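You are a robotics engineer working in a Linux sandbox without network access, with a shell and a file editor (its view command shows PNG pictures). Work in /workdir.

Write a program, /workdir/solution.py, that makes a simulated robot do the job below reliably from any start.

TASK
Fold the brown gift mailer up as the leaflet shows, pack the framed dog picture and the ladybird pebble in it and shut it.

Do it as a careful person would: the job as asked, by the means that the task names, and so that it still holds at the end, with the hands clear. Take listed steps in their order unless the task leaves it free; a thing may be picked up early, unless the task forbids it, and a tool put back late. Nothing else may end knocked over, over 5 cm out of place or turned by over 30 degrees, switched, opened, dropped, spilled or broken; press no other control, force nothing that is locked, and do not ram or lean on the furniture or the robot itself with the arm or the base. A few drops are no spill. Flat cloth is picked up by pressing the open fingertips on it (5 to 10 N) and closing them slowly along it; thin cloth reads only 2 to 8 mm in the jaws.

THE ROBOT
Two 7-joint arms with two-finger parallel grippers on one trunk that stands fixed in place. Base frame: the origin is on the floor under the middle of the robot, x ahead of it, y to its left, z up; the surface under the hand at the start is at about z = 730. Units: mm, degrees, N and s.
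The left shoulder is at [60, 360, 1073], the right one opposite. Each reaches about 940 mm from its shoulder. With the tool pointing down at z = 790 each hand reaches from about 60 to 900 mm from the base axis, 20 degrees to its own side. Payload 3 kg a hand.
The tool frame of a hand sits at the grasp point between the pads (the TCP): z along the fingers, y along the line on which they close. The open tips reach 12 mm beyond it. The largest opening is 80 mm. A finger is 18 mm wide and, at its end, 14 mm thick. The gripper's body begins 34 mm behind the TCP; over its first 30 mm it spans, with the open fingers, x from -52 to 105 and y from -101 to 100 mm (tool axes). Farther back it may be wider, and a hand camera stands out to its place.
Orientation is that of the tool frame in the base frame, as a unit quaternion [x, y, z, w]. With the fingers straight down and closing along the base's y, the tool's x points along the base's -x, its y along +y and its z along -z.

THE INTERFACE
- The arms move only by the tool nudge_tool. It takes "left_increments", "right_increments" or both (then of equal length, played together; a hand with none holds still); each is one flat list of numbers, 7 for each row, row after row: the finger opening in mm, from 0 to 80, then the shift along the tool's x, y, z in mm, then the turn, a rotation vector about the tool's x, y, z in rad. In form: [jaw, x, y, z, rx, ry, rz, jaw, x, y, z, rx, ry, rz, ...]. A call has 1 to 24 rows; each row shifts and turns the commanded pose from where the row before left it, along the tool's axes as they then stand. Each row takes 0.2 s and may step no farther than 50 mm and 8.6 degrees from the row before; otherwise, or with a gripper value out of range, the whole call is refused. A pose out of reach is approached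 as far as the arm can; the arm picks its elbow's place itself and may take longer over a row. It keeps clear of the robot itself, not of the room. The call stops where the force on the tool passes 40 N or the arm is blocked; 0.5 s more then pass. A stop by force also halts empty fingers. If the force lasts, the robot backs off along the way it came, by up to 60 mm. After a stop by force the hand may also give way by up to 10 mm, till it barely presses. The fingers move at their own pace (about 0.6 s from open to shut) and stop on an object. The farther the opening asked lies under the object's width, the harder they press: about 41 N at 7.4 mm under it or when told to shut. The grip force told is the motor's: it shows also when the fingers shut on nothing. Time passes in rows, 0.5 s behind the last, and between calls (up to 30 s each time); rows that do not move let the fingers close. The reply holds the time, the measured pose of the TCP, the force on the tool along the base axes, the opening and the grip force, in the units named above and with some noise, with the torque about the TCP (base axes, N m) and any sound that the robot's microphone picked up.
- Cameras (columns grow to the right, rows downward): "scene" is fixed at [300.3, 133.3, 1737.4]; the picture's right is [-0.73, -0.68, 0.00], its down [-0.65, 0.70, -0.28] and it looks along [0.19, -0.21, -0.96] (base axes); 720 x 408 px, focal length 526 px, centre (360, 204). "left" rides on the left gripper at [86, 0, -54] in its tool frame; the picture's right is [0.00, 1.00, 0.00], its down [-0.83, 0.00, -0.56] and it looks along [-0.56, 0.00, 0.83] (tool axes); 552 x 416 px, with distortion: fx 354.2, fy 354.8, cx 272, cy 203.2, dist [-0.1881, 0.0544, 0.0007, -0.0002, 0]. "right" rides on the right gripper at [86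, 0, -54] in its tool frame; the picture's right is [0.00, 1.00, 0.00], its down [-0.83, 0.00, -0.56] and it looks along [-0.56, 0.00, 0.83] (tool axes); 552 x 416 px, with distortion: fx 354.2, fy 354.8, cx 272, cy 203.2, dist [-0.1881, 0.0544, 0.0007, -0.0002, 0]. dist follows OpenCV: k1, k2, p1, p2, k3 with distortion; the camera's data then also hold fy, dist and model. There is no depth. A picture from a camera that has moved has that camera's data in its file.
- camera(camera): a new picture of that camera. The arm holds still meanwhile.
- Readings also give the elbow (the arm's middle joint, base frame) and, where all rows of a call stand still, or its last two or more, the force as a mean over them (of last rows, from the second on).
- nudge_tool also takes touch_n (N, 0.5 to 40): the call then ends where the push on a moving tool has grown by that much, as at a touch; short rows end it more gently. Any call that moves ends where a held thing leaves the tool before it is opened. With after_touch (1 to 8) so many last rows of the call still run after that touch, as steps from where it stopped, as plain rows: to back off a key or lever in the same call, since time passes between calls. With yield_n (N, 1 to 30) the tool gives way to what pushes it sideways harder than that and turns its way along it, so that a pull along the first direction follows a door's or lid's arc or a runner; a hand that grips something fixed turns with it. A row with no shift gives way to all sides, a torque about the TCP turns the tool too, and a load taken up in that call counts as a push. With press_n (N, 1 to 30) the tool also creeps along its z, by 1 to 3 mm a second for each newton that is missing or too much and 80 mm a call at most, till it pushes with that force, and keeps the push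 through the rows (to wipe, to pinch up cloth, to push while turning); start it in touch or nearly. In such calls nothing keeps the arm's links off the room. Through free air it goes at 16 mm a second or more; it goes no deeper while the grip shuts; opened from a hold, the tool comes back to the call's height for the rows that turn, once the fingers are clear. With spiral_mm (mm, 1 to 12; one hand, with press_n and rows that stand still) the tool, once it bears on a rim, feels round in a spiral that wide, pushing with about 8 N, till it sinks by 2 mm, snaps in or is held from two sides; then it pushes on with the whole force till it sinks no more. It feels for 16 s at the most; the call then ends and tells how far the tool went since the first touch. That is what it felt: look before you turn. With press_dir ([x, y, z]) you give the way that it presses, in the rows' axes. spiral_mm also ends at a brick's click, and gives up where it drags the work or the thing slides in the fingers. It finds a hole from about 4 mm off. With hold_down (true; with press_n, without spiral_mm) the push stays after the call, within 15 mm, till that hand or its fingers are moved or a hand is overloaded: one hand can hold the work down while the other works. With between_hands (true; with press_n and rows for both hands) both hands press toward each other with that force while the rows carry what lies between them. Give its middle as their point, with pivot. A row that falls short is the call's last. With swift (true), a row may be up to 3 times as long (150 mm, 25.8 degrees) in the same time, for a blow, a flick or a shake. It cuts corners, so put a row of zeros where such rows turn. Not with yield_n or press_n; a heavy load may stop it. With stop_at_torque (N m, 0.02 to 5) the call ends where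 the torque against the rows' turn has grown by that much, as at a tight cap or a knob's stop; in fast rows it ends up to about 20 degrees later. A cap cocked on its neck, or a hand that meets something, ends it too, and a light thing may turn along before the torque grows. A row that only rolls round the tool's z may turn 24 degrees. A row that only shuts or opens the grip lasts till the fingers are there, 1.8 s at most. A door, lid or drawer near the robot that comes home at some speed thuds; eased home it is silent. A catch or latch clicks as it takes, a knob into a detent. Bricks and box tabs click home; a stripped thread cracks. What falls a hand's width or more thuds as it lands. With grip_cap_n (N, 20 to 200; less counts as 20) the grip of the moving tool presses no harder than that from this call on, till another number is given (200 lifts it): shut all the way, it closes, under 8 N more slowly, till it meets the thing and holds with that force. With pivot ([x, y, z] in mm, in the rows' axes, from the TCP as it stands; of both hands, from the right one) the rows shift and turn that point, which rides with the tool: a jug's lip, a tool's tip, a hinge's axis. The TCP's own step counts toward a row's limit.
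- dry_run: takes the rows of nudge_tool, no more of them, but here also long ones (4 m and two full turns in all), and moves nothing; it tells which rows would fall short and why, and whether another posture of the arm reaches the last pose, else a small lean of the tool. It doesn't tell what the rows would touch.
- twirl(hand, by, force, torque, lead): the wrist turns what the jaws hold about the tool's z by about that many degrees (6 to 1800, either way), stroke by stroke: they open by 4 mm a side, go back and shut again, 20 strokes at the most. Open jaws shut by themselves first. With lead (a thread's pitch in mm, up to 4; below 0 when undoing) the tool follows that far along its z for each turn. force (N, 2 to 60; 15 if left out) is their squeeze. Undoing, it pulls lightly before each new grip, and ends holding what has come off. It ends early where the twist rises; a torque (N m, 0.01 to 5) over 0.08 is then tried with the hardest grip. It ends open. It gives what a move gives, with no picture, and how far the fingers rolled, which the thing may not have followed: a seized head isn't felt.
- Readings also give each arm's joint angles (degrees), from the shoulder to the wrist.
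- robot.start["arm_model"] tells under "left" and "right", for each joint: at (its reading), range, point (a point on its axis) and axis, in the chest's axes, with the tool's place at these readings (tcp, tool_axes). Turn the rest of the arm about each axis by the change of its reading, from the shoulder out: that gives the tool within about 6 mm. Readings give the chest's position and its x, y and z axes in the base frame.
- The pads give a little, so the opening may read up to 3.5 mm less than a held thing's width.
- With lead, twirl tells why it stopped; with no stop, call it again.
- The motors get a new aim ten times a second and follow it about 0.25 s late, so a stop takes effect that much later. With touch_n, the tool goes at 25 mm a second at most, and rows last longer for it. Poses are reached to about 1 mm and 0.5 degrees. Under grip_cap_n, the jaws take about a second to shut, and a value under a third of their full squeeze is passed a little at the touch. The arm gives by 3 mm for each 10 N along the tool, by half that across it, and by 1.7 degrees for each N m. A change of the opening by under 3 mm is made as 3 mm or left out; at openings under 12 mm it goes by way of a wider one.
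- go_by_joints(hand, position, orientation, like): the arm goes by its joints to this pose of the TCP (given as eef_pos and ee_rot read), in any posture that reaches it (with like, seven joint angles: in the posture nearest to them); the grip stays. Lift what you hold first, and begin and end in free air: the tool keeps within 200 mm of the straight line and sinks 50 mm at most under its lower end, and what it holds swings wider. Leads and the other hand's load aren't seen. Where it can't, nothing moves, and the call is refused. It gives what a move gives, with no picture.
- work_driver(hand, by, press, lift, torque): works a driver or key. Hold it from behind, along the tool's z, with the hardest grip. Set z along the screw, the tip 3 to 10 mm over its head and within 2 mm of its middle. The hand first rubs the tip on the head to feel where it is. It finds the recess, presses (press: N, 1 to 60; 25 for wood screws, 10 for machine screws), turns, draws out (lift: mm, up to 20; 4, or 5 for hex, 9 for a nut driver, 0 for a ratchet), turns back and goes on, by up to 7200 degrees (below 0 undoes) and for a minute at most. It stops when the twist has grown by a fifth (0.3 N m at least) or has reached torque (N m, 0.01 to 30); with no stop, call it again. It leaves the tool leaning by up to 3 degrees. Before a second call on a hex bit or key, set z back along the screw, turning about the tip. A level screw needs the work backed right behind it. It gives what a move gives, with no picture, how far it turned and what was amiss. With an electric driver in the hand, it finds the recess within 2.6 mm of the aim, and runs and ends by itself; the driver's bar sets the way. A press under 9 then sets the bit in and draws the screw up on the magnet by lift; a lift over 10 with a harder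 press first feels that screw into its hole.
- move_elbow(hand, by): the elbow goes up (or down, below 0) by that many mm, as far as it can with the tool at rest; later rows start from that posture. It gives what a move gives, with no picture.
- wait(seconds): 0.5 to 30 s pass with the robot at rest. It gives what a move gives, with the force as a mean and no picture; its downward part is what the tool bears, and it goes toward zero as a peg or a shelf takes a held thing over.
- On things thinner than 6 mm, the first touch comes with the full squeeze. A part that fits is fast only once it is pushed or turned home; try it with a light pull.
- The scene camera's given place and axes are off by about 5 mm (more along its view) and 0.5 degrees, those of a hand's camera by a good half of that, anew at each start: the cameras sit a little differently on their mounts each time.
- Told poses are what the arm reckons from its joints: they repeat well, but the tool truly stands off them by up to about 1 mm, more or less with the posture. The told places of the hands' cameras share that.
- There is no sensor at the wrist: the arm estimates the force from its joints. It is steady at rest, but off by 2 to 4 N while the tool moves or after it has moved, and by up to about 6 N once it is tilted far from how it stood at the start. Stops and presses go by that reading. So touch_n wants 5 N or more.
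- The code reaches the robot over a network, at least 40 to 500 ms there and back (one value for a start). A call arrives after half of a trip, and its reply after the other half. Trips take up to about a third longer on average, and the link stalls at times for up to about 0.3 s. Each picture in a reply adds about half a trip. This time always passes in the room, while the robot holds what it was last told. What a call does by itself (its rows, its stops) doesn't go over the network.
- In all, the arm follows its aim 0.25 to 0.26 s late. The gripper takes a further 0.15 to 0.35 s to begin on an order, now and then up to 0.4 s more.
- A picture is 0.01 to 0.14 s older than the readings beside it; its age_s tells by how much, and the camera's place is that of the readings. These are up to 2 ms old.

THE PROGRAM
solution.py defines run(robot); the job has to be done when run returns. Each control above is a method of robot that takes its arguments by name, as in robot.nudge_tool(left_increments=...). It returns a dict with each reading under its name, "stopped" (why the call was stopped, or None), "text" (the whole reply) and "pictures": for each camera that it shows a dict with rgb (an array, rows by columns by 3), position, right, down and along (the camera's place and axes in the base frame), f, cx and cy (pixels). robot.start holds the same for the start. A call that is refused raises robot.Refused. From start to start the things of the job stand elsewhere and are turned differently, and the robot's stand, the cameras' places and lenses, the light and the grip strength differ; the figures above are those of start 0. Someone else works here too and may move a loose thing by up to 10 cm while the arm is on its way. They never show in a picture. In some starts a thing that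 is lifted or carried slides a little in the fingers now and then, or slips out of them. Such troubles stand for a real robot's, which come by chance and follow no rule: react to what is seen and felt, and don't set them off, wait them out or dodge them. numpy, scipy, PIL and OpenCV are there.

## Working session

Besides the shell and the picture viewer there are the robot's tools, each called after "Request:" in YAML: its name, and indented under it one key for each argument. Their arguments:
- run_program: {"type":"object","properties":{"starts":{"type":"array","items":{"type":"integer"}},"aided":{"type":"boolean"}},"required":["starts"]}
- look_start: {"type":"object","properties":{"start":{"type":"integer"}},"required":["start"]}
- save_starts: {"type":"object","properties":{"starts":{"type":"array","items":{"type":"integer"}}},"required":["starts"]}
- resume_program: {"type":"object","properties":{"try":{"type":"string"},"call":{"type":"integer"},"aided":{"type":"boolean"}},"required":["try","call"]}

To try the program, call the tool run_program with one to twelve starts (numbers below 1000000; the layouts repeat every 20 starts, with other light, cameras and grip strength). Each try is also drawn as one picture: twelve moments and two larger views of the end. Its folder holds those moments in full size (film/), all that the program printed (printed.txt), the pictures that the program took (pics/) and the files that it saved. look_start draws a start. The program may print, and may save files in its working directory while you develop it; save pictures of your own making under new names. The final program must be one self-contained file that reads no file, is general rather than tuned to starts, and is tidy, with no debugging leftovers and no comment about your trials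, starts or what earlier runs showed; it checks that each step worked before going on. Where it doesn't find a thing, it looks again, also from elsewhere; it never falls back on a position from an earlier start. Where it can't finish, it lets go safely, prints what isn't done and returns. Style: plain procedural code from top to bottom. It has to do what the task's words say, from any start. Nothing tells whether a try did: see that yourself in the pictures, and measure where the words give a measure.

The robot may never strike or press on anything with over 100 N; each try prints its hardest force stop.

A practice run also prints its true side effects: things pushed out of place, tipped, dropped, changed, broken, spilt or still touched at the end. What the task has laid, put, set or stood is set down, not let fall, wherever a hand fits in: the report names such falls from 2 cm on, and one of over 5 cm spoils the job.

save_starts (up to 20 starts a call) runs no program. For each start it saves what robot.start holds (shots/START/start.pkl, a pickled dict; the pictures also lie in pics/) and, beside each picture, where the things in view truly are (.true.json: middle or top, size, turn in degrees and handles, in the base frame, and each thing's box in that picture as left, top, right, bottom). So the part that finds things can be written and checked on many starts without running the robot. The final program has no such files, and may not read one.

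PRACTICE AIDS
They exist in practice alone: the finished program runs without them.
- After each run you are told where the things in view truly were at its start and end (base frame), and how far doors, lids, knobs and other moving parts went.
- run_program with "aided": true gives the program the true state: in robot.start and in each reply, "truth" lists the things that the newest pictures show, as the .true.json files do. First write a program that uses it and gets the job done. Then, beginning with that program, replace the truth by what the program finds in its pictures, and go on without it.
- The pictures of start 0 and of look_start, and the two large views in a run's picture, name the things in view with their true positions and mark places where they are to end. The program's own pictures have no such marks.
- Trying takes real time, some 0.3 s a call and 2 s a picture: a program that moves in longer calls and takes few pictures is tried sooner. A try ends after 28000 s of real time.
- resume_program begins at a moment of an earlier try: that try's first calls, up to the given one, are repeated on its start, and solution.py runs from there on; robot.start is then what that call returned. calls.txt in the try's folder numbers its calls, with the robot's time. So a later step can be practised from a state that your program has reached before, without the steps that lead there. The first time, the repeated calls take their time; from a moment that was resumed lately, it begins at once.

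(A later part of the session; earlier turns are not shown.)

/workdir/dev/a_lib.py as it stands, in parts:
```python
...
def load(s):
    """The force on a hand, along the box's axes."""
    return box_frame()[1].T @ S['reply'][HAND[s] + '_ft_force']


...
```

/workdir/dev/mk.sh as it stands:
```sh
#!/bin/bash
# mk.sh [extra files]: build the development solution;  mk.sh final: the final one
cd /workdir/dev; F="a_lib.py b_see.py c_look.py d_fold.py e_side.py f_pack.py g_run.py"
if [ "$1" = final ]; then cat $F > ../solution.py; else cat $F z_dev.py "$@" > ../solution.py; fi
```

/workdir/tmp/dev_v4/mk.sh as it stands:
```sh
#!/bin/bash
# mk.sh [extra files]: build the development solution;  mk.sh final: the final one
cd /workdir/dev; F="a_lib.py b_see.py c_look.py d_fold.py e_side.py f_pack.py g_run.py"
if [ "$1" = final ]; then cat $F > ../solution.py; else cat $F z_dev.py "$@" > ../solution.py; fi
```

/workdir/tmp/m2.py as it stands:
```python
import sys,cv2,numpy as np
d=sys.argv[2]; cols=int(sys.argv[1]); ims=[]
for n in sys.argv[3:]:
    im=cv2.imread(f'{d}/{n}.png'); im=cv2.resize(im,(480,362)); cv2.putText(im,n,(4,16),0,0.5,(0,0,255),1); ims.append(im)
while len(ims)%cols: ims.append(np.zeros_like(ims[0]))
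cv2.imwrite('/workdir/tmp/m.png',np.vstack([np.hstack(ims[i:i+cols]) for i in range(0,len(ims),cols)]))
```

View /workdir/runs/078_start222/film.png

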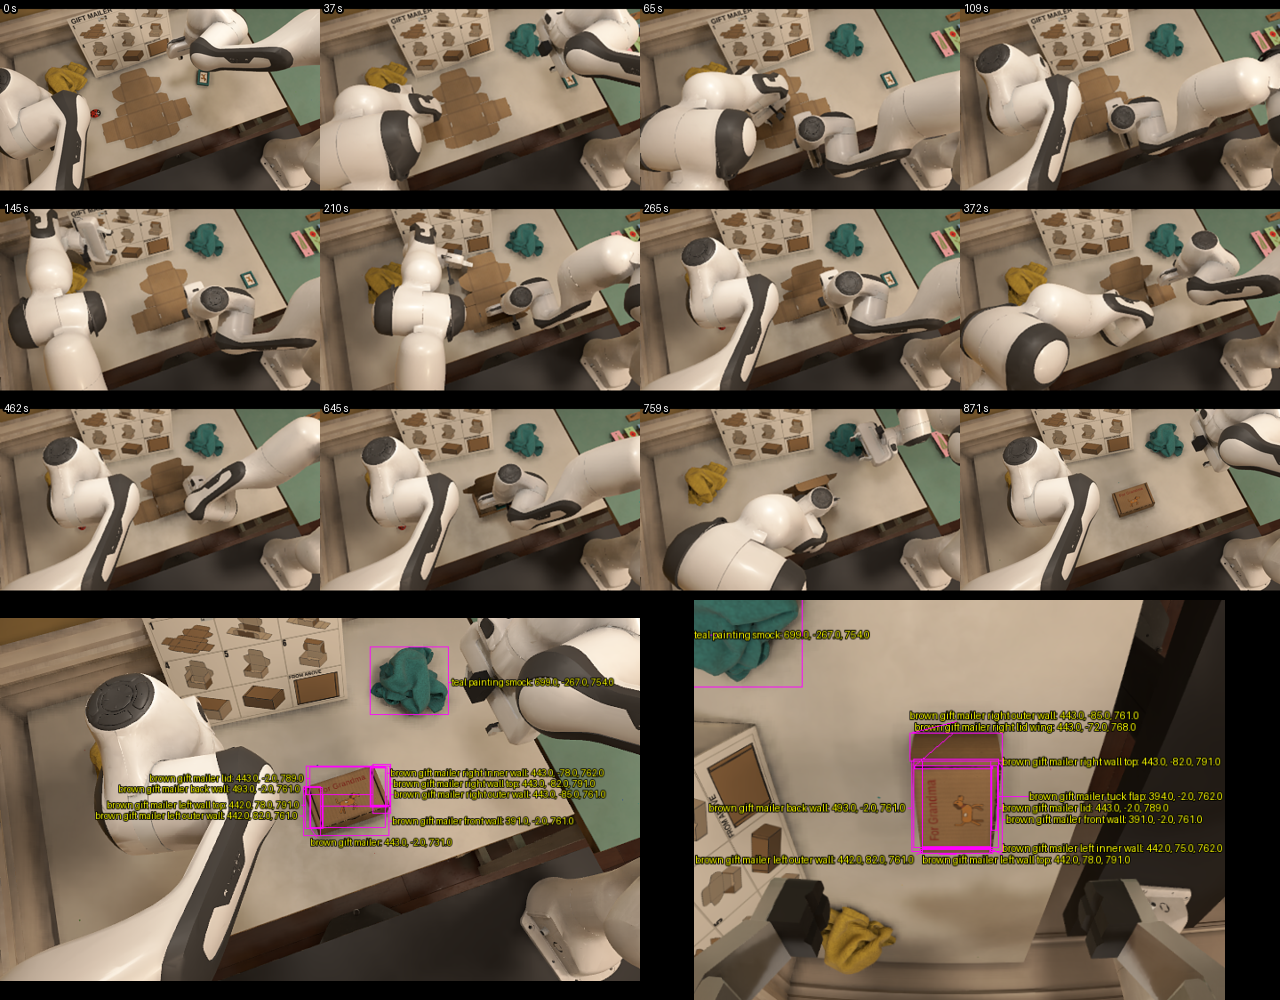

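```bash
cd /workdir/dev; ls ../runs/078_start222/film; sed -n '70,92p' ../runs/078_start222/calls.txt; python3 - <<'EOF'
import cv2,glob
f=[x for x in sorted(glob.glob('/workdir/runs/078_start222/film/*.png'))]
a=cv2.imread(f[4]); print(a.shape); cv2.imwrite('/workdir/tmp/m.png',cv2.resize(a,None,fx=1400/a.shape[1],fy=1400/a.shape[1],interpolation=cv2.INTER_CUBIC))
EOF
python3 - <<'EOF'
import json,glob
for k in range(20):
    for f in glob.glob('/workdir/shots/%d/**/*scene*.true.json'%k,recursive=True)[:1]:
        t=json.load(open(f)); t=t.get('things',t) if isinstance(t,dict) else t
        print(k,[(x['name'][:14],x.get('centre'),x.get('yaw'),x.get('size')) for x in t if 'leaflet' in x['name'] or x['name']=='brown gift mailer'])
EOF
```

```text
00_0s.png
01_37s.png
02_65s.png
03_109s.png
04_145s.png
05_210s.png
06_265s.png
07_372s.png
08_462s.png
09_645s.png
10_759s.png
11_871s.png
70 129.4 s camera
71 132.5 s nudge_tool
72 133.3 s nudge_tool
73 136.6 s go_by_joints
74 139.0 s nudge_tool
75 140.4 s nudge_tool
76 143.1 s nudge_tool
77 144.7 s nudge_tool
78 146.6 s go_by_joints
79 149.8 s go_by_joints
80 151.2 s nudge_tool
81 151.3 s camera
82 151.5 s camera
83 154.7 s nudge_tool
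84 155.5 s nudge_tool
85 155.6 s camera
86 158.6 s nudge_tool
87 159.4 s nudge_tool
88 162.8 s go_by_joints
89 164.0 s nudge_tool
90 166.5 s nudge_tool
91 167.9 s nudge_tool
92 170.6 s nudge_tool
(400, 640, 3)
0 [('brown gift mai', [470.0, -55.0, 731.0], -109.0, [166.0, 103.0, 3.0])]
1 [('brown gift mai', [444.0, 26.0, 731.0], -148.0, [166.0, 103.0, 3.0])]
2 [('brown gift mai', [400.0, 138.0, 731.0], -90.0, [166.0, 103.0, 3.0])]
3 [('brown gift mai', [472.0, 77.0, 731.0], -75.0, [166.0, 103.0, 3.0])]
4 [('brown gift mai', [530.0, 83.0, 731.0], -101.0, [166.0, 103.0, 3.0])]
5 [('brown gift mai', [438.0, 61.0, 731.0], -102.0, [166.0, 103.0, 3.0])]
6 [('brown gift mai', [524.0, -48.0, 731.0], -79.0, [166.0, 103.0, 3.0])]
7 [('brown gift mai', [434.0, 53.0, 731.0], -102.0, [166.0, 103.0, 3.0])]
8 [('brown gift mai', [432.0, 39.0, 731.0], -32.0, [166.0, 103.0, 3.0])]
9 [('brown gift mai', [376.0, 27.0, 731.0], -112.0, [166.0, 103.0, 3.0])]
10 [('brown gift mai', [505.0, 12.0, 731.0], -129.0, [166.0, 103.0, 3.0])]
11 [('brown gift mai', [494.0, 174.0, 731.0], -142.0, [166.0, 103.0, 3.0]), ('mailer leaflet', [840.0, 61.0, 863.0], -89.0, [420.0, 193.0, 265.0])]
12 [('brown gift mai', [448.0, -43.0, 731.0], 136.0, [166.0, 103.0, 3.0])]
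13 [('brown gift mai', [452.0, -41.0, 731.0], -94.0, [166.0, 103.0, 3.0]), ('mailer leaflet', [871.0, 3.0, 863.0], -89.0, [420.0, 193.0, 265.0])]
14 [('brown gift mai', [595.0, 4.0, 731.0], -120.0, [166.0, 103.0, 3.0])]
15 [('brown gift mai', [446.0, 128.0, 731.0], -88.0, [166.0, 103.0, 3.0])]
16 [('brown gift mai', [462.0, 6.0, 731.0], -97.0, [166.0, 103.0, 3.0]), ('mailer leaflet', [885.0, 92.0, 863.0], -97.0, [420.0, 193.0, 265.0])]
17 [('brown gift mai', [491.0, 106.0, 731.0], -144.0, [166.0, 103.0, 3.0]), ('mailer leaflet', [846.0, 4.0, 863.0], -85.0, [420.0, 193.0, 265.0])]
18 [('brown gift mai', [408.0, -5.0, 731.0], -72.0, [166.0, 103.0, 3.0]), ('mailer leaflet', [786.0, 56.0, 863.0], -87.0, [420.0, 193.0, 265.0])]
19 [('brown gift mai', [431.0, 110.0, 731.0], -65.0, [166.0, 103.0, 3.0]), ('mailer leaflet', [797.0, 16.0, 863.0], -99.0, [420.0, 193.0, 265.0])]
```

View /workdir/tmp/m.png

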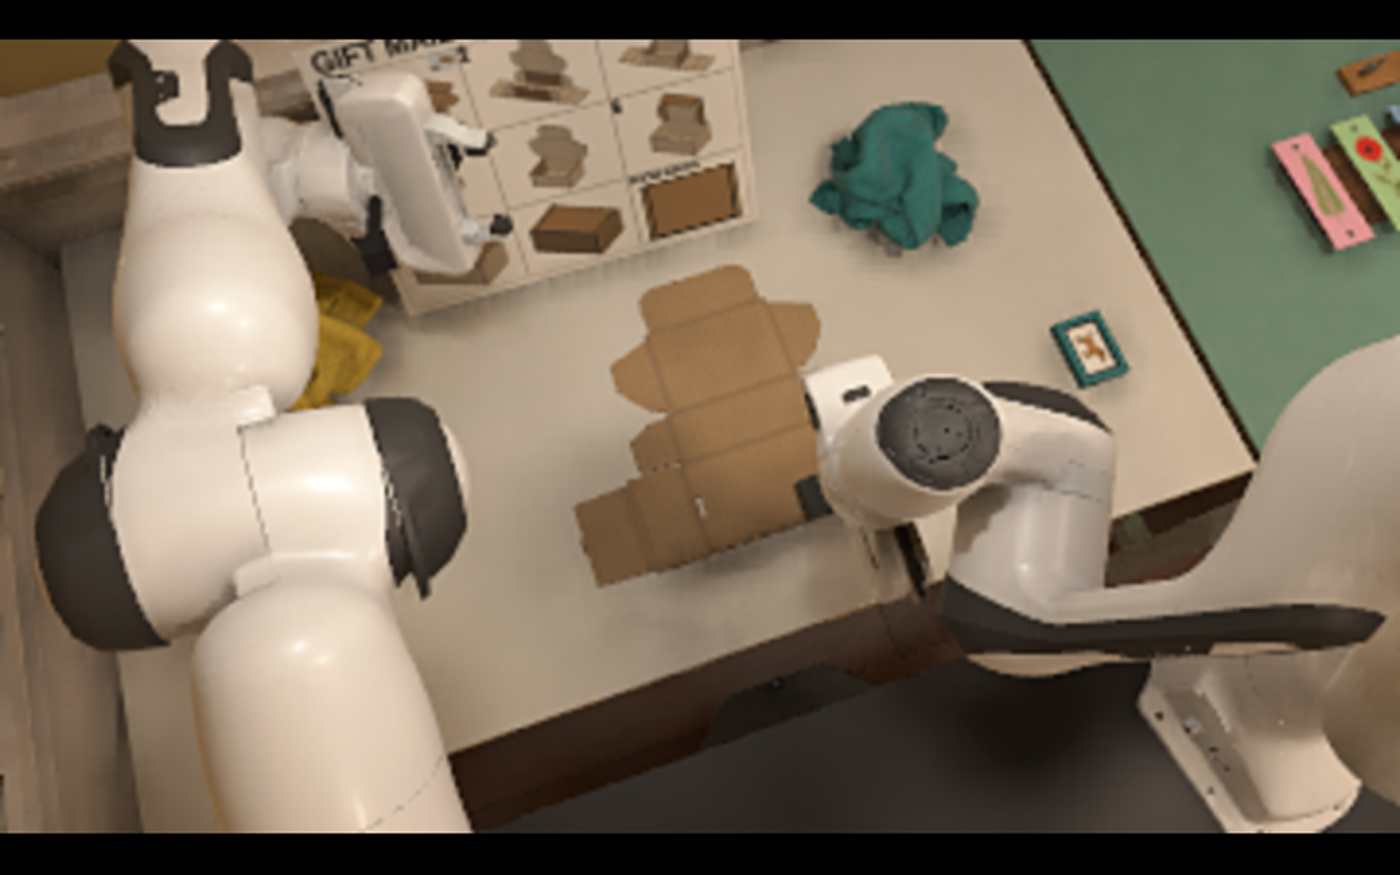

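```bash
cd /workdir/dev; cat kin.py | head -80; cat model.py | head -50; python3 - <<'EOF'
import pickle,glob
seen={}
for d in sorted(glob.glob('/workdir/runs/*')):
    try: L=pickle.load(open(d+'/log.pkl','rb'))
    except Exception: continue
    k=int(d.split('start')[-1])%20
    for e in L:
        for t in e.get('truth') or []:
            if isinstance(t,dict) and 'leaflet' in t.get('name',''): seen[k]=(t['centre'],t['yaw'])
for k in sorted(seen): print(k,seen[k])
EOF
echo "DEV.update(last=4)" > /workdir/tmp/e_last4.py; ./mk.sh /workdir/tmp/e_last4.py
```

```text
"""Offline arm kinematics, hand and mailer geometry."""
import numpy as np, pickle
from scipy.spatial.transform import Rotation as Rot
AM=pickle.load(open('/workdir/shots/0/start.pkl','rb'))['arm_model']
CH=np.array([0,0,1073.2])
A={h:{k:np.array(v,float) for k,v in AM[h].items()} for h in AM}
def _r(a,t):
    K=np.array([[0,-a[2],a[1]],[a[2],0,-a[0]],[-a[1],a[0],0]]); return np.eye(3)+np.sin(t)*K+(1-np.cos(t))*K@K
for h in A: A[h]['axis']/=np.linalg.norm(A[h]['axis'],axis=1)[:,None]
def fk(h,q):
    m=A[h]; R=np.eye(3); t=CH.copy(); pts=[]; axs=[]
    for i in range(7):
        p=R@m['point'][i]+t; a=R@m['axis'][i]; pts.append(p); axs.append(a)
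        Ri=_r(a,np.radians(q[i]-m['at'][i])); t=Ri@(t-p)+p; R=Ri@R
    return R@m['tcp']+t, R@m['tool_axes'].T, np.array(pts), np.array(axs)
def ik(h,q,p,R,it=30):
    q=np.array(q,float); lo,hi=A[h]['range'].T
    for k in range(it):
        pc,Rc,pts,axs=fk(h,q)
        e=np.r_[(p-pc)/300,Rot.from_matrix(R@Rc.T).as_rotvec()]
        if np.linalg.norm(e)<2e-4: break
        J=np.vstack([np.cross(axs,pc-pts).T/300,axs.T])
        w=np.ones(7)
        for _ in range(3):
            Jw=J*w; dq=w*(Jw.T@np.linalg.solve(Jw@Jw.T+1e-4*np.eye(6),e))
            qn=q+np.degrees(dq); bad=((qn<lo)|(qn>hi))&(w>0)
            if not bad.any(): break
            w[bad]=0
        s=min(1,0.3/max(1e-9,np.abs(dq).max()))
        q=np.clip(q+np.degrees(dq)*s,lo,hi)
    return q,np.linalg.norm(e)
def margin(h,q):
    lo,hi=A[h]['range'].T; m=np.minimum(q-lo,hi-q); return m.min(),int(m.argmin())+1
def seg(a,b,n): return a+(b-a)*np.linspace(0,1,n)[:,None]
def arm_spheres(h,q):
    p,R,pts,axs=fk(h,q)
    z=R[:,2]; y5=axs[5]*(1 if h=='right' else -1)
    n=np.cross(axs[4],axs[5]); wr=pts[4]+axs[4]*((pts[5]-pts[4])@axs[4]); f=axs[4]*np.sign((wr-pts[3])@axs[4])
    P=[seg(pts[0],pts[3],6),seg(pts[3]-60*axs[3],pts[3]+60*axs[3],3),seg(wr-330*f,wr-200*f,4),seg(wr-190*f+30*y5,wr-110*f+80*y5,3),seg(wr-110*f+80*y5,wr-50*f+85*y5,3),
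       seg(wr-10*y5,wr+80*y5,4),seg(wr,p-207*z,3),seg(p-255*z,p-130*z,4)]
    r=[70,62,58,42,36,52,48,46]
    return np.vstack(P),np.concatenate([[x]*len(y) for x,y in zip(r,P)])
def hand_boxes(jaw):
    j=jaw/2
    B=[((0,0,-52),(23,102,17)),((0,0,-88),(28,101,22)),((-41,0,-63),(11,18,19)),((92,0,-66),(17,15,17)),((57,0,-84),(30,6,12)),((0,0,-180),(43,43,75))]
    for s in (1,-1):
        B+=[((0,s*(j+7),3),(9,7,9)),((0,s*(j+12),-11),(10,8,5)),((0,s*(j+17),-25),(10.5,9.5,10))]
    return np.array([b[0] for b in B],float),np.array([b[1] for b in B],float)
NAMES=['body','body','block','camera','rod','wrist','tip+','fing+','fing+','tip-','fing-','fing-']
def hand_dist(P,p,R,jaw):
    c,s=hand_boxes(jaw); Q=(P-p)@R
    d=np.abs(Q[:,None,:]-c)-s
    D=np.linalg.norm(np.maximum(d,0),axis=2)+np.minimum(d.max(2),0)
    k=5; rr=np.hypot(Q[:,0],Q[:,1])-44; zz=np.abs(Q[:,2]+180)-75
    D[:,k]=np.hypot(np.maximum(rr,0),np.maximum(zz,0))+np.minimum(np.maximum(rr,zz),0)
    return D
def hand_points(p,R,jaw):
    c,s=hand_boxes(jaw); out=[]
    for k,(ci,si) in enumerate(zip(c,s)):
        if k==5:
            t=np.linspace(0,6.28,17); out.append(np.array([[44*np.cos(a),44*np.sin(a),z] for a in t for z in (-110,-140,-180,-220)])); continue
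        g=np.stack(np.meshgrid(*[np.linspace(-x,x,max(2,int(x/7)+1)) for x in si]),-1).reshape(-1,3)
        out.append(ci+g[(np.abs(g)>=si-1e-6).sum(1)>=1])
    return p+np.vstack(out)@R.T
PARTS=['']
def arms_gap(qs,jaws):
    F={h:fk(h,qs[h]) for h in qs}; SP={h:arm_spheres(h,qs[h]) for h in qs}
    a,b=SP['left'],SP['right']
    g=(np.linalg.norm(a[0][:,None]-b[0],axis=2)-a[1][:,None]-b[1]).min()
    for h,o in (('left','right'),('right','left')):
        g=min(g,25+(hand_dist(SP[o][0],F[h][0],F[h][1],jaws[h]).min(1)-SP[o][1]).min())
    D1=hand_dist(hand_points(F['left'][0],F['left'][1],jaws['left']),F['right'][0],F['right'][1],jaws['right']).min(0)
    D2=hand_dist(hand_points(F['right'][0],F['right'][1],jaws['right']),F['left'][0],F['left'][1],jaws['left']).min(0)
    global PARTS; PARTS[0]='L'+NAMES[D2.argmin()]+'-R'+NAMES[D1.argmin()]
    return g,min(D1.min(),D2.min())
def track(h,q,p,R):
    p0,R0=fk(h,q)[:2]; rv=Rot.from_matrix(R0.T@R).as_rotvec()
    n=int(max(np.linalg.norm(p-p0)/45,np.linalg.norm(rv)/0.14))+1
    for i in range(1,n+1): q,e=ik(h,q,p0+(p-p0)*i/n,R0@Rot.from_rotvec(rv*i/n).as_matrix())
    return q,e
"""Offline mailer panels (mailer frame)."""
import numpy as np, cv2, json
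from kin import *
def _rot(a,d): return Rot.from_rotvec(np.array(a,float)*np.radians(d)).as_matrix()
def rectp(u0,u1,v0,v1): return [(u0,v0),(u1,v0),(u1,v1),(u0,v1)]
PAN={'base':(None,None,None,rectp(-83,83,-51.5,51.5)),
 'front':('base',(0,-51.5),(-1,0,0),rectp(-81,81,-110.5,-51.5)),
 'back':('base',(0,51.5),(1,0,0),rectp(-81,81,51.5,110.5)),
 'lid':('back',(0,110.5),(1,0,0),rectp(-72,72,110.5,210)),
 'tuck':('lid',(0,210),(1,0,0),[(-67,210),(67,210),(67,248),(55,261),(-55,261),(-67,248)])}
for s,n in ((1,'R'),(-1,'L')):
    m=lambda P:[(s*u,v) for u,v in P]; ax=(0,-s,0)
    PAN['fear'+n]=('front',(s*80,0),ax,m([(80,-54),(128,-54),(128,-92),(103,-107),(80,-108)]))
    PAN['bear'+n]=('back',(s*80,0),ax,m([(80,54),(128,54),(128,92),(103,107),(80,108)]))
    PAN['outer'+n]=('base',(s*83,0),ax,m(rectp(83,142,-52.5,52.5)))
    PAN['top'+n]=('outer'+n,(s*142,0),ax,m(rectp(142,149,-50,50)))
    PAN['inner'+n]=('top'+n,(s*149,0),ax,m([(149,-49),(206.5,-46),(206.5,46),(149,49)]))
    PAN['wing'+n]=('lid',(s*72,0),ax,m([(72,112),(100,125),(115,140),(122,155),(122,186),(72,203)]))
def _pts(poly):
    P=np.array(poly,float); out=[seg(a,b,int(np.linalg.norm(a-b)/4)+2) for a,b in zip(P,np.roll(P,-1,0))]
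    g=np.stack(np.meshgrid(np.arange(P[:,0].min(),P[:,0].max(),7),np.arange(P[:,1].min(),P[:,1].max(),7)),-1).reshape(-1,2)
    out.append(np.array([q for q in g if cv2.pointPolygonTest(P.astype(np.float32),tuple(q),False)>0]).reshape(-1,2))
    Q=np.vstack(out); return np.c_[Q,np.full(len(Q),1.5)]
PTS={k:_pts(v[3]) for k,v in PAN.items()}
def place(name,ang,P=None):
    P=PTS[name] if P is None else P
    while PAN[name][0]:
        par,o,ax,_=PAN[name]; o=np.array([*o,1.5]); P=(P-o)@_rot(ax,ang.get(name,0)).T+o; name=par
    return P
def clear(p,R,jaw,ang,skip=()):
    """(distance, panel, hand part), sorted; pose in the mailer frame"""
    out=[]
    for k in PAN:
        D=hand_dist(place(k,ang),p,R,jaw).min(0)-1.5
        for j,d in enumerate(D):
            if (k,NAMES[j]) not in skip and k not in skip: out.append((round(float(d),1),k,NAMES[j]))
    P=hand_points(p,R,jaw); out.append((round(float(P[:,2].min()),1),'table',''))
    return sorted(out)
def layouts():
    L=[]
    for s in range(20):
        seen={}
        for c in ('scene','left','right'):
            for t in json.load(open(f'/workdir/shots/{s}/pics/000_{c}.true.json'))['things']: seen[t['name']]=t
        L.append(seen)
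    return L
2 ([827.0, 92.0, 863.0], -96.0)
11 ([840.0, 61.0, 863.0], -89.0)
```

Request:
run_program:
  starts: [222]
  aided: true

```text
start 222: the program ran to its end; ended at 233 s after 131 calls; force stops 0; side effects: none; picture: runs/079_start222/film.png
truly, at the start (base frame, mm): brown gift mailer middle [400.0, 138.0, 731.0], turned -90.0 degrees; framed dog picture middle [509.0, -187.0, 738.0], turned 154.0 degrees; brown gift mailer inside top [404.0, 138.0, 733.0], turned -90.0 degrees; ladybird pebble middle [506.0, 359.0, 740.0], turned -99.0 degrees; brown gift mailer right lid wing middle [560.0, 44.0, 731.0], turned to 0.0 degrees (shut 90.0, open 0.0); brown gift mailer right back ear middle [479.0, 35.0, 731.0], turned to 0.0 degrees (shut 90.0, open 0.0); brown gift mailer right inner wall middle [399.0, -39.0, 731.0], turned to -0.0 degrees (shut 90.0, open 0.0); brown gift mailer right wall top middle [399.0, -7.0, 731.0], turned to -0.0 degrees (shut 90.0, open 0.0); brown gift mailer right outer wall middle [399.0, 25.0, 731.0], turned to -0.0 degrees (shut 90.0, open 0.0); teal painting smock middle [699.0, -267.0, 754.0], its own corners (two of the hem, then the upper outer ends) [[712.0, -171.0, 735.0], [787.0, -353.0, 733.0], [723.0, -310.0, 738.0], [644.0, -273.0, 733.0]], the middle of its top edge [765.0, -243.0, 731.0], 20% lying open; brown gift mailer left inner wall middle [402.0, 316.0, 731.0], turned to -0.0 degrees (shut 90.0, open 0.0); brown gift mailer left wall top middle [401.0, 284.0, 731.0], turned to -0.0 degrees (shut 90.0, open 0.0); brown gift mailer lid middle [561.0, 137.0, 731.0], turned to -0.0 degrees (shut 90.0, open 0.0); brown gift mailer back wall middle [482.0, 138.0, 731.0],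 turned to -0.0 degrees (shut 90.0, open 0.0); brown gift mailer left outer wall middle [401.0, 251.0, 731.0], turned to -0.0 degrees (shut 90.0, open 0.0); brown gift mailer right front ear middle [320.0, 37.0, 731.0], turned to -0.0 degrees (shut 90.0, open 0.0)
truly, at the end (base frame, mm): brown gift mailer middle [398.0, -9.0, 732.0], turned -91.0 degrees; framed dog picture middle [426.0, -394.0, 738.0], turned 180.0 degrees; brown gift mailer inside top [402.0, -9.0, 733.0], turned -91.0 degrees; ladybird pebble middle [474.0, 430.0, 740.0], turned -1.0 degrees; brown gift mailer front wall middle [340.0, -8.0, 760.0], turned to 77.0 degrees (shut 90.0, open 0.0); brown gift mailer right front ear middle [338.0, -110.0, 759.0], turned to -0.0 degrees (shut 90.0, open 0.0); mailer leaflet middle [814.0, 99.0, 863.0], turned -100.0 degrees; brown gift mailer right outer wall middle [396.0, -122.0, 732.0], turned to 0.1 degrees (shut 90.0, open 0.0); brown gift mailer left front ear middle [343.0, 95.0, 759.0], turned to -0.0 degrees (shut 90.0, open 0.0); brown gift mailer right wall top middle [395.0, -155.0, 732.0], turned to -0.0 degrees (shut 90.0, open 0.0); brown gift mailer back wall middle [479.0, -11.0, 731.0], turned to 0.0 degrees (shut 90.0, open 0.0); brown gift mailer right inner wall middle [394.0, -187.0, 732.0], turned to -0.0 degrees (shut 90.0, open 0.0); brown gift mailer right back ear middle [476.0, -113.0, 732.0], turned to 1.3 degrees (shut 90.0, open 0.0); brown gift mailer left outer wall middle [401.0, 104.0, 732.0], turned to 0.1 degrees (shut 90.0, open 0.0); brown gift mailer left lid wing middle [561.0, 81.0, 732.0], turned to 0.7 degrees (shut 90.0, open 0.0); brown gift mailer left wall top middle [401.0, 137.0, 732.0], turned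 to 0.5 degrees (shut 90.0, open 0.0)
truly, parts that move: brown gift mailer right lid wing turns from 90 (shut) to 0 (open) degrees: 0 at the start, 0 to 0.1 on the way, 0 at the end; brown gift mailer right back ear turns from 90 (shut) to 0 (open) degrees: 0 at the start, 0 to 1.3 on the way, 1.3 at the end; brown gift mailer right inner wall turns from 90 (shut) to 0 (open) degrees: -0 at the start, -0 to -0 on the way, -0 at the end; brown gift mailer right wall top turns from 90 (shut) to 0 (open) degrees: -0 at the start, -0 to -0 on the way, -0 at the end; brown gift mailer right outer wall turns from 90 (shut) to 0 (open) degrees: -0 at the start, -0 to 0.1 on the way, 0.1 at the end; brown gift mailer left inner wall turns from 90 (shut) to 0 (open) degrees: -0 at the start, -0 to 0.5 on the way, 0.5 at the end; brown gift mailer left wall top turns from 90 (shut) to 0 (open) degrees: -0 at the start, -0 to 0.5 on the way, 0.5 at the end; brown gift mailer lid turns from 90 (shut) to 0 (open) degrees: -0 at the start, -0 to 0.5 on the way, 0 at the end
TROUBLE 4 raise the back wall call 74 stopped in row 2 (left hand): the arm was blocked; the commanded pose is now the measured one ['raise_back:884']
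TROUBLE 4 raise the back wall call 91 stopped in row 2 (left hand): the arm was blocked; the commanded pose is now the measured one ['raise_back:884']
TROUBLE 4 raise the back wall call 109 stopped in row 15 (right hand): the held thing left the tool; the commanded pose is now the measured one ['raise_back:886']
TROUBLE 4 raise the back wall call 126 stopped in row 2 (left hand): the arm was blocked; the commanded pose is now the measured one ['raise_back:884']
GAVE UP
```

```bash
cd /workdir/dev; grep -E '^#(6[6-9]|7[0-5]|89|9[01]|10[5-9]|12[4-6]) ' ../runs/079_start222/trace.txt | cut -c1-260; python3 - <<'EOF'
import pickle,glob
for d in sorted(glob.glob('/workdir/runs/*')):
    try: L=pickle.load(open(d+'/log.pkl','rb'))
    except Exception: continue
    out=[]
    for e in L:
        for t in e.get('truth') or []:
            if isinstance(t,dict) and 'leaflet' in t.get('name',''):
                x=(t['centre'],t['yaw'])
                if not out or out[-1][1:]!=x: out.append((e['n'],)+x)
    if out: print(d[-13:],out)
EOF
ls ../runs/079_start222/pics | grep scene; python3 /workdir/tmp/m2.py 2 /workdir/runs/079_start222/pics $(ls ../runs/079_start222/pics | grep 'scene.png' | head -4 | sed 's/.png//')
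```

```text
#66 cam right raise_back:875>place_mailer:844>locate:593>photo:309 T[396.   0. 732.] y-90.0 t0  dog[426, -394, 738]/180/0 pebble[474, 430, 740]/-1/0
#67 cam left raise_back:875>place_mailer:844>locate:593>photo:309 T[396.   0. 732.] y-90.0 t0  dog[426, -394, 738]/180/0 pebble[474, 430, 740]/-1/0
#68 t128 nudge raise_back:882>grab_wall:811  |r tip[ 39.6 -59.7 74.2] F[0 0 1] o59.5 g0 q[ 21 13 22 151 -45 15 -3]  || T[396.   0. 732.] y-90.0 t0 front=77 dog[426, -394, 738]/180/0 pebble[474, 430, 740]/-1/0
#69 t129 nudge raise_back:882>grab_wall:812>confirm:602>retire:554  |l tip[-224.6 43.4 319.8] F[-1 -1 1] o80.0 g0 q[ 15 -26 2 147 10 57 -80]  || T[396.   0. 732.] y-90.0 t0 front=77 dog[426, -394, 738]/180/0 pebble[474, 430, 740]/-1/0
#70 cam left raise_back:882>grab_wall:812>confirm:603>photo:309 T[396.   0. 732.] y-90.0 t0 front=77 dog[426, -394, 738]/180/0 pebble[474, 430, 740]/-1/0
#71 t132 nudge raise_back:882>grab_wall:814  |r tip[ 39.7 -54.8 23.6] F[ 0 -2 -1] o2.8 g23 q[ 29 23 12 146 -61 12 10]  || T[397.   0. 732.] y-90.0 t0 front=82 dog[426, -394, 738]/180/0 pebble[474, 430, 740]/-1/0
#72 t133 nudge raise_back:882>grab_wall:815  |r tip[ 39.8 -54.8 23.6] F[-1 -2 -1] o2.8 g23 q[ 29 23 12 146 -61 12 10]  || T[397.   0. 732.] y-90.0 t0 front=82 dog[426, -394, 738]/180/0 pebble[474, 430, 740]/-1/0
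#73 t137 go_by raise_back:883>ready:216  |l tip[-119.4 247.7 183.5] F[-1 -1 1] o80.0 g0 q[ 13 62 -18 76 89 125 -32]  || T[397.   0. 732.] y-90.0 t0 front=82 dog[426, -394, 738]/180/0 pebble[474, 430, 740]/-1/0
#74 t138 nudge raise_back:884  |l tip[-116.5 246.2 171.6] F[ 2 -3 -1] o80.0 g0 q[ 13 63 -17 75 88 124 -33] STOP stopped in row 2 (left hand): the arm was blocked; the commanded pose is now the measured one || T[397.   0. 732.] y-90.0 t0 front=82 dog[426, -394,
#75 cam scene  T[397.   0. 732.] y-90.0 t0 front=82 dog[426, -394, 738]/180/0 pebble[474, 430, 740]/-1/0
#89 t161 nudge raise_back:882>grab_wall:815  |r tip[ 39.5 -54.7 24. ] F[0 0 1] o2.8 g23 q[ 35 23 7 146 -58 10 8]  || T[398.   0. 731.] y-90.0 t0 front=82 dog[426, -394, 738]/180/0 pebble[474, 430, 740]/-1/0
#90 t164 go_by raise_back:883>ready:216  |l tip[-119.5 247.6 183.6] F[ 1 -1 1] o80.0 g0 q[ 12 61 -16 76 88 124 -32]  || T[398.   0. 732.] y-90.0 t0 front=82 dog[426, -394, 738]/180/0 pebble[474, 430, 740]/-1/0
#91 t165 nudge raise_back:884  |l tip[-105. 240. 145.8] F[ 0 -1 1] o80.0 g0 q[ 12 65 -15 74 87 122 -33] STOP stopped in row 2 (left hand): the arm was blocked; the commanded pose is now the measured one || T[397.   0. 731.] y-90.0 t0 front=82 dog[426, -394, 73
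#105 t187 nudge raise_back:882>grab_wall:814  |r tip[ 39.4 -54.9 24.7] F[-2 -1 0] o2.8 g23 q[ 34 23 8 146 -58 10 8]  || T[398.   0. 731.] y-90.0 t0 front=82 dog[426, -394, 738]/180/0 pebble[474, 430, 740]/-1/0
#106 t188 nudge raise_back:882>grab_wall:815  |r tip[ 39.4 -54.9 24.7] F[-2 -2 0] o2.8 g23 q[ 34 23 8 146 -58 10 8]  || T[398.   0. 731.] y-90.0 t0 front=82 dog[426, -394, 738]/180/0 pebble[474, 430, 740]/-1/0
#107 t192 go_by raise_back:883>ready:216  |l tip[-119.3 247.5 183.3] F[ 1 -2 1] o80.0 g0 q[ 13 62 -18 76 89 124 -31]  || T[398.   0. 732.] y-90.0 t0 front=82 dog[426, -394, 738]/180/0 pebble[474, 430, 740]/-1/0
#108 t193 nudge raise_back:884  |l tip[-102.5 238.7 136.3] F[ 1 -3 1] o80.0 g0 q[ 13 67 -16 73 88 122 -34]  || T[398.   0. 732.] y-90.0 t0 front=82 dog[426, -394, 738]/180/0 pebble[474, 430, 740]/-1/0
#109 t196 nudge raise_back:886  |r tip[ 40.2 -64.9 234.3] F[-1 0 -2] o0.0 g18 q[ 37 -19 16 158 -28 29 -14] STOP stopped in row 15 (right hand): the held thing left the tool; the commanded pose is now the measured one heard: thud || T[397.  -9. 732.] y-91.0 t0 
#124 t220 nudge raise_back:882>grab_wall:815  |r tip[ 38.8 -54.3 25.5] F[1 0 4] o2.8 g23 q[ 32 22 9 147 -59 10 9]  || T[399.  -9. 732.] y-91.0 t0 front=82 dog[426, -394, 738]/180/0 pebble[474, 430, 740]/-1/0
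#125 t223 go_by raise_back:883>ready:216  |l tip[-119.2 248.2 182.4] F[ 1 -1 1] o80.0 g0 q[ 13 63 -16 72 89 124 -30]  || T[398.  -9. 732.] y-91.0 t0 front=82 dog[426, -394, 738]/180/0 pebble[474, 430, 740]/-1/0
#126 t224 nudge raise_back:884  |l tip[-107.7 240.9 150.1] F[1 0 1] o80.0 g0 q[ 14 66 -16 72 88 122 -32] STOP stopped in row 2 (left hand): the arm was blocked; the commanded pose is now the measured one || T[398.  -9. 732.] y-91.0 t0 front=82 dog[426, -394, 7
s/054_start11 [(280, [840.0, 61.0, 863.0], -89.0)]
ns/054_start2 [(295, [827.0, 92.0, 863.0], -96.0)]
/079_start222 [(75, [814.0, 100.0, 863.0], -93.0), (92, [824.0, 94.0, 863.0], -95.0), (110, [825.0, 92.0, 863.0], -96.0), (127, [827.0, 91.0, 863.0], -96.0)]
000_scene.json
000_scene.png
094_scene.json
094_scene.png
114_scene.json
114_scene.png
134_scene.json
134_scene.png
153_scene.json
153_scene.png
```

View /workdir/tmp/m.png

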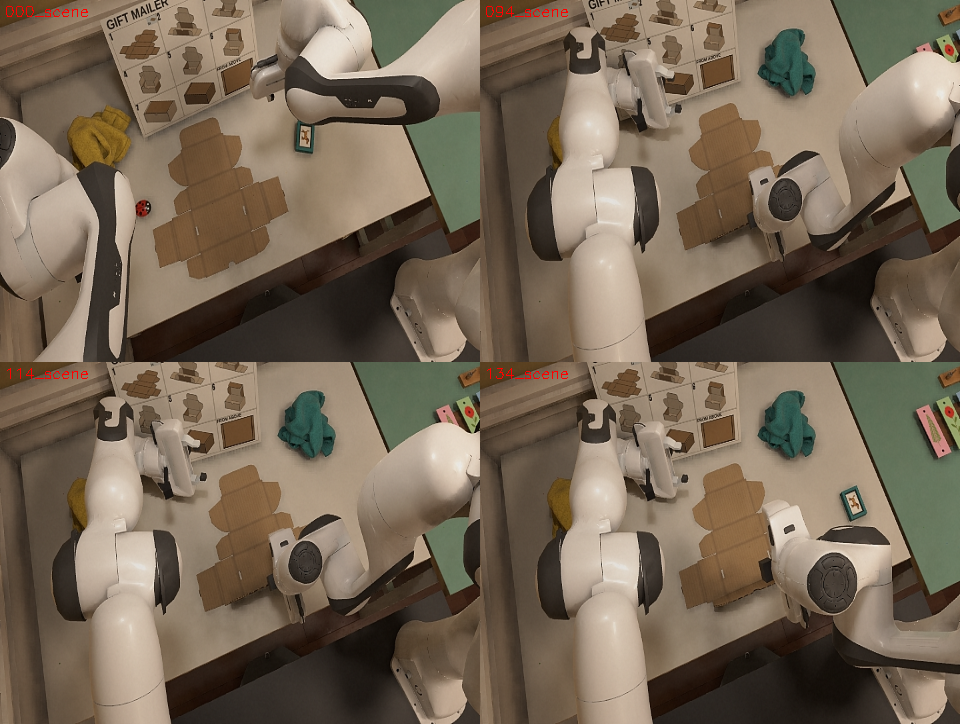

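```bash
cd /workdir/dev; cat fake.py; cat ff.py
```

```text
"""Kinematic stand-in: python3 fake.py START  (runs ../solution.py, reports conflicts)."""
import os, sys, json, pickle, numpy as np, io, contextlib
from kin import *
import model
def angles(G):
    if not os.environ.get('PAN'): return G.get('ANG')
    f=G['S']['folds']; a={k:f[k] for k in ('front','back','lid','tuck')}
    for n,c in (('right','R'),('left','L')):
        a.update({'fear'+c:f[n+' front ear'],'bear'+c:f[n+' back ear'],**{k+c:f[n+' '+k] for k in ('outer','top','inner','wing')}})
    return a
class Fake:
    class Refused(Exception): pass
    def __init__(s,start,mailer=None):
        s.start=pickle.load(open(f'/workdir/shots/{start}/start.pkl','rb'))
        s.q={h:np.array(s.start[h+'_joint angles']) for h in ('left','right')}
        if os.environ.get('Q'):
            v=np.array(os.environ['Q'].split(),float); s.q={'left':v[:7],'right':v[7:]}
        s.jaw={'left':80.,'right':80.}
        s.cmd={h:fk(h,s.q[h])[:2] for h in s.q}
        seen={}
        for c in ('scene','left','right'):
            for t in json.load(open(f'/workdir/shots/{start}/pics/000_{c}.true.json'))['things']: seen[t['name']]=t
        if mailer: seen['brown gift mailer'].update(centre=[mailer[0],mailer[1],731],yaw=mailer[2])
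        if os.environ.get('FROM'):
            d=json.load(open(os.environ['FROM']))
        s.worst={}; s.quiet=False; s.rows=0; s.segs=[]; s.cur={}; s.truth=list(seen.values()); s.n=0; s.G=None; s.extra=None; s.start={**s.start,**{k:v for k,v in s.reply().items() if k!='pictures'}}
    def reply(s):
        r={'stopped':None,'text':'heard: click','truth':s.truth,'pictures':{},'time':0}
        for h in s.q:
            p,R=fk(h,s.q[h])[:2]
            r.update({h+'_eef_pos':list(p),h+'_ee_rot':list(Rot.from_matrix(R).as_quat()),h+'_ft_force':[0,0,0],h+'_opening':s.jaw[h],h+'_joint angles':list(s.q[h]),h+'_grasp_force':0})
        return r
    def nudge_tool(s,left_increments=None,right_increments=None,**kw):
        s.n+=1
        inc={h:np.reshape(v,(-1,7)) for h,v in (('left',left_increments),('right',right_increments)) if v is not None}
        n=len(next(iter(inc.values()))); worst={}
        s.rows+=n
        def low(k,v,i,x=''):
            if k not in worst or v<worst[k][0]: worst[k]=(v,i+1,x)
        for i in range(n):
            for h,a in inc.items():
                p,R=s.cmd[h]; row=a[i]
                assert np.linalg.norm(row[1:4])<=50 and np.linalg.norm(row[4:])<=np.radians(8.6)
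                s.cmd[h]=(p+R@row[1:4],R@Rot.from_rotvec(row[4:]).as_matrix()); s.jaw[h]=row[0]
                s.q[h],e=ik(h,s.q[h],*s.cmd[h]); low(h+' ik',-e*300,i); m=margin(h,s.q[h]); low(h+' joint',m[0],i,m[1])
                p,R=s.cmd[h]; P=hand_points(p,R,s.jaw[h]); body=P[((P-p)@R[:,2])<-30]; low(h+' table',body[:,2].min()-730,i)
            for h in s.cur:
                s.cur[h].append(s.cmd[h]+(s.jaw[h],s.q[OTHER[h]].copy(),s.jaw[OTHER[h]]))
            low('wall',wall_gap(s.q['left']),i)
            g,gh=arms_gap(s.q,s.jaw); low('arms',g,i); low('hands',gh,i,PARTS[0])
            ang=angles(s.G)
            if ang is not None:
                o,M=s.G['box_frame']()
                for h in s.q:
                    p,R=s.cmd[h]
                    for d,k,part in model.clear(M.T@(p-o),M.T@R,s.jaw[h],ang):
                        if d<8 and part and not part.startswith(('tip','fing')): low(h+' '+part+'/'+k+' pan',d,i)
        for k,v in worst.items(): s.worst[k.split()[-1]]=min(s.worst.get(k.split()[-1],(999,)),(round(float(v[0])),k,v[2]))
        if s.quiet: return s.reply()
        lim={'wall':15,'ik':-1,'joint':6,'table':6,'arms':int(os.environ.get('ARMS',45)),'hands':12,'pan':8}
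        bad={k:(round(float(v[0])),)+v[1:] for k,v in worst.items() if v[0]<lim.get(k.split()[-1],2)}
        bad={k:v for k,v in bad.items() if not (k=='arms' and v[0]>=30 or k=='hands' and v[0]>=3)}
        if bad or os.environ.get('V')=='2':
            import traceback
            ln=[f'{f.name}:{f.lineno}' for f in traceback.extract_stack() if f.filename.endswith('solution.py') and f.name!='go'][:3]
            print('call',s.n,ln[-2:],bad,*[s.q[h].round().astype(int).tolist() for h in inc],file=sys.stderr)
        return s.reply()
    def go_by_joints(s,hand,position,orientation,like):
        s.n+=1; h=hand; p=np.array(position); R=Rot.from_quat(orientation).as_matrix()
        q,e=nearest(h,like,p,R); q0=s.q[h].copy(); p0=fk(h,q0)[0]; bad={}
        if e>0.003: print('call',s.n,'joints refused',file=sys.stderr); raise s.Refused()
        dev=0; gap=(999,999); low=999; pan=(999,)
        for t in np.linspace(0,1,12):
            s.q[h]=q0+(q-q0)*t; pp,RR=fk(h,s.q[h])[:2]; dev=max(dev,np.linalg.norm(pp-p0-(p-p0)*t))
            gap=np.minimum(gap,arms_gap(s.q,s.jaw)); low=min(low,hand_points(pp,RR,s.jaw[h])[:,2].min()-730)
            if angles(s.G) is not None:
                o,M=s.G['box_frame'](); pan=min(pan,model.clear(M.T@(pp-o),M.T@RR,s.jaw[h],angles(s.G))[0])
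        s.cmd[h]=(p,R)
        import traceback
        s.cur[h]=[(p,R,s.jaw[h],s.q[OTHER[h]].copy(),s.jaw[OTHER[h]])]
        s.segs.append((h,[f.name for f in traceback.extract_stack() if f.filename.endswith('solution.py')][-2],list(like),s.cur[h]))
        if wall_gap(s.q['left'])<15: print('call',s.n,'wall',wall_gap(s.q['left']),file=sys.stderr)
        s.worst['jgap']=min(s.worst.get('jgap',(999,)),(round(gap[1]),)); s.worst['jlow']=min(s.worst.get('jlow',(999,)),(round(low),))
        if s.quiet: pass
        elif os.environ.get('V') or gap[0]<50 or gap[1]<25 or low<40 or pan[0]<25: print('call',s.n,'joints',h,q.round().astype(int),'swing',round(np.abs(q-q0).max()),'dev',round(dev),'gap',np.round(gap),'low',round(low),pan,file=sys.stderr)
        return s.reply()
    def camera(s,camera): return s.reply()
    def wait(s,seconds): return s.reply()
EDGE={**dict.fromkeys((2,5,8,9,18,19),240),**dict.fromkeys((0,1,3,7,11,12,13,15,17),290),**dict.fromkeys((4,10,16),340),6:395,14:395}
if __name__=='__main__':
    k=int(sys.argv[1]); r=Fake(k); first,last=[int(v) for v in os.environ.get('STEPS','0 99').split()]
    src=''.join(open(f).read() for f in 'a_lib.py b_see.py c_look.py d_fold.py e_side.py f_pack.py g_run.py'.split())
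    open('/workdir/tmp/fake_solution.py','w').write(src)
    G={}; exec(compile(src,'solution.py','exec'),G); r.G=G; S=G['S']; T={t['name']:t for t in r.truth}
    m=T['brown gift mailer']; M=[float(x) for x in sys.argv[2:5]] or [*m['centre'][:2],m['yaw']]
    def thing(views,name,floor=0):
        if S.get('put') is not None: return S.pop('put')
        if floor: return np.r_[S['box'][:2],0] if S.get('inbox')==name else None
        if S['things'].get(name) is not None: return S['things'][name]
        t=[x for n,x in T.items() if name in n][0]; return np.array([*t['centre'][:2],t['yaw']])
    fp=G['free_place']
    def free_place(s,name): S['put']=fp(s,name); return S['put']
    G.update(photo=lambda s:None,search_mailer=lambda v:G['set_box'](*M),fit_mailer=lambda *a,**k:1,scan_fold=lambda v,n,a:S['folds'][n],table_edge=lambda v:EDGE[k],find_thing=thing,require=lambda *a:None,free_place=free_place,slide_in_hand=lambda *a:0)
    G['begin'](r); done=G['steps']()
    if first:
        S['edge']=EDGE[k]; S['things']={n:np.array([EDGE[k]+180,y,0.]) for n,y in (('picture',-395),('pebble',395))}
        S['folds'].update(front=75*(first>3),back=80*(first>4)); G['set_box'](*(G['work_place']() if first>4 else M))
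        if first>7: S['folds'].update({h+e:92. for h in ('left','right') for e in (' front ear',' back ear')})
        for st,h in ((8,'left'),(9,'right')):
            if first>st:
                w=dict.fromkeys([h+' outer',h+' top',h+' inner',h+' front ear',h+' back ear','front','back'],89.5); S['folds'].update(w,lid=6); S['locked'].update(w)
        if first>12: S['folds']['tuck']=60
        if first>13: S['folds']['right wing']=95
        if first>14: S['folds']['left wing']=95
        if first>4 and sys.argv[2:5]: G['set_box'](*M)
    if os.environ.get('X'):
        G['DEV']={}; exec(compile(open(os.environ['X']).read(),'solution.py','exec'),G); G['exp'](); done=[]
    for i,(what,step,*arg) in enumerate(done):
        if first<=i<=last:
            try: step(*arg)
            except G['Trouble'] as e: print('TROUBLE',what,e); break
    pickle.dump(r.segs,open('/workdir/tmp/segs_%s.pkl'%k,'wb'))
    print('start',k,'calls',r.n,'rows',r.rows)
"""ff.py [variant.py]: kinematic check of fold_front + place_mailer over layouts"""
import sys,os; os.environ['OMP_NUM_THREADS']='1'
from fake import *
from multiprocessing import Pool
LAY=[(*L['brown gift mailer']['centre'][:2],L['brown gift mailer']['yaw']) for L in model.layouts()]
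def one(a):
    k,M=a; r=Fake(13); r.quiet=True
    src=''.join(open(f).read() for f in 'a_lib.py b_see.py c_look.py d_fold.py e_side.py f_pack.py g_run.py'.split()+sys.argv[2:])
    G={}; exec(compile(src,'solution.py','exec'),G); r.G=G; S=G['S']
    G.update(photo=lambda s:None,fit_mailer=lambda *a,**k:1,scan_fold=lambda v,n,a:S['folds'][n],require=lambda *a:None)
    G['begin'](r); G['set_box'](*M); S['edge']=EDGE.get(k,290); out=''
    for f in sys.argv[1].split(','):
        r.worst={}
        try: G[f]()
        except G['Trouble'] as e: out+=' TROUBLE'
        w=r.worst; out+=' |'+' '.join('%s=%s'%(k,v[0])+(('(%s%s)'%(v[1][0],v[2])) if k in('joint',) or k=='hands' and v[0]<12 else '') for k,v in w.items() if v[0]<dict(arms=45,hands=12,joint=10,wall=20,table=8,ik=0,jgap=25,jlow=40)[k])
    return '%2s %s%s'%(k,np.round(M).astype(int).tolist(),out)
if __name__=='__main__':
    jobs=list(enumerate(LAY))
    if os.environ.get('MORE'): jobs=[('x',(x,y,yaw)) for x,y in ((450,-40),(520,130)) for yaw in range(-170,181,30)]
    with Pool(2) as p:
        for l in p.map(one,jobs): print(l)
```

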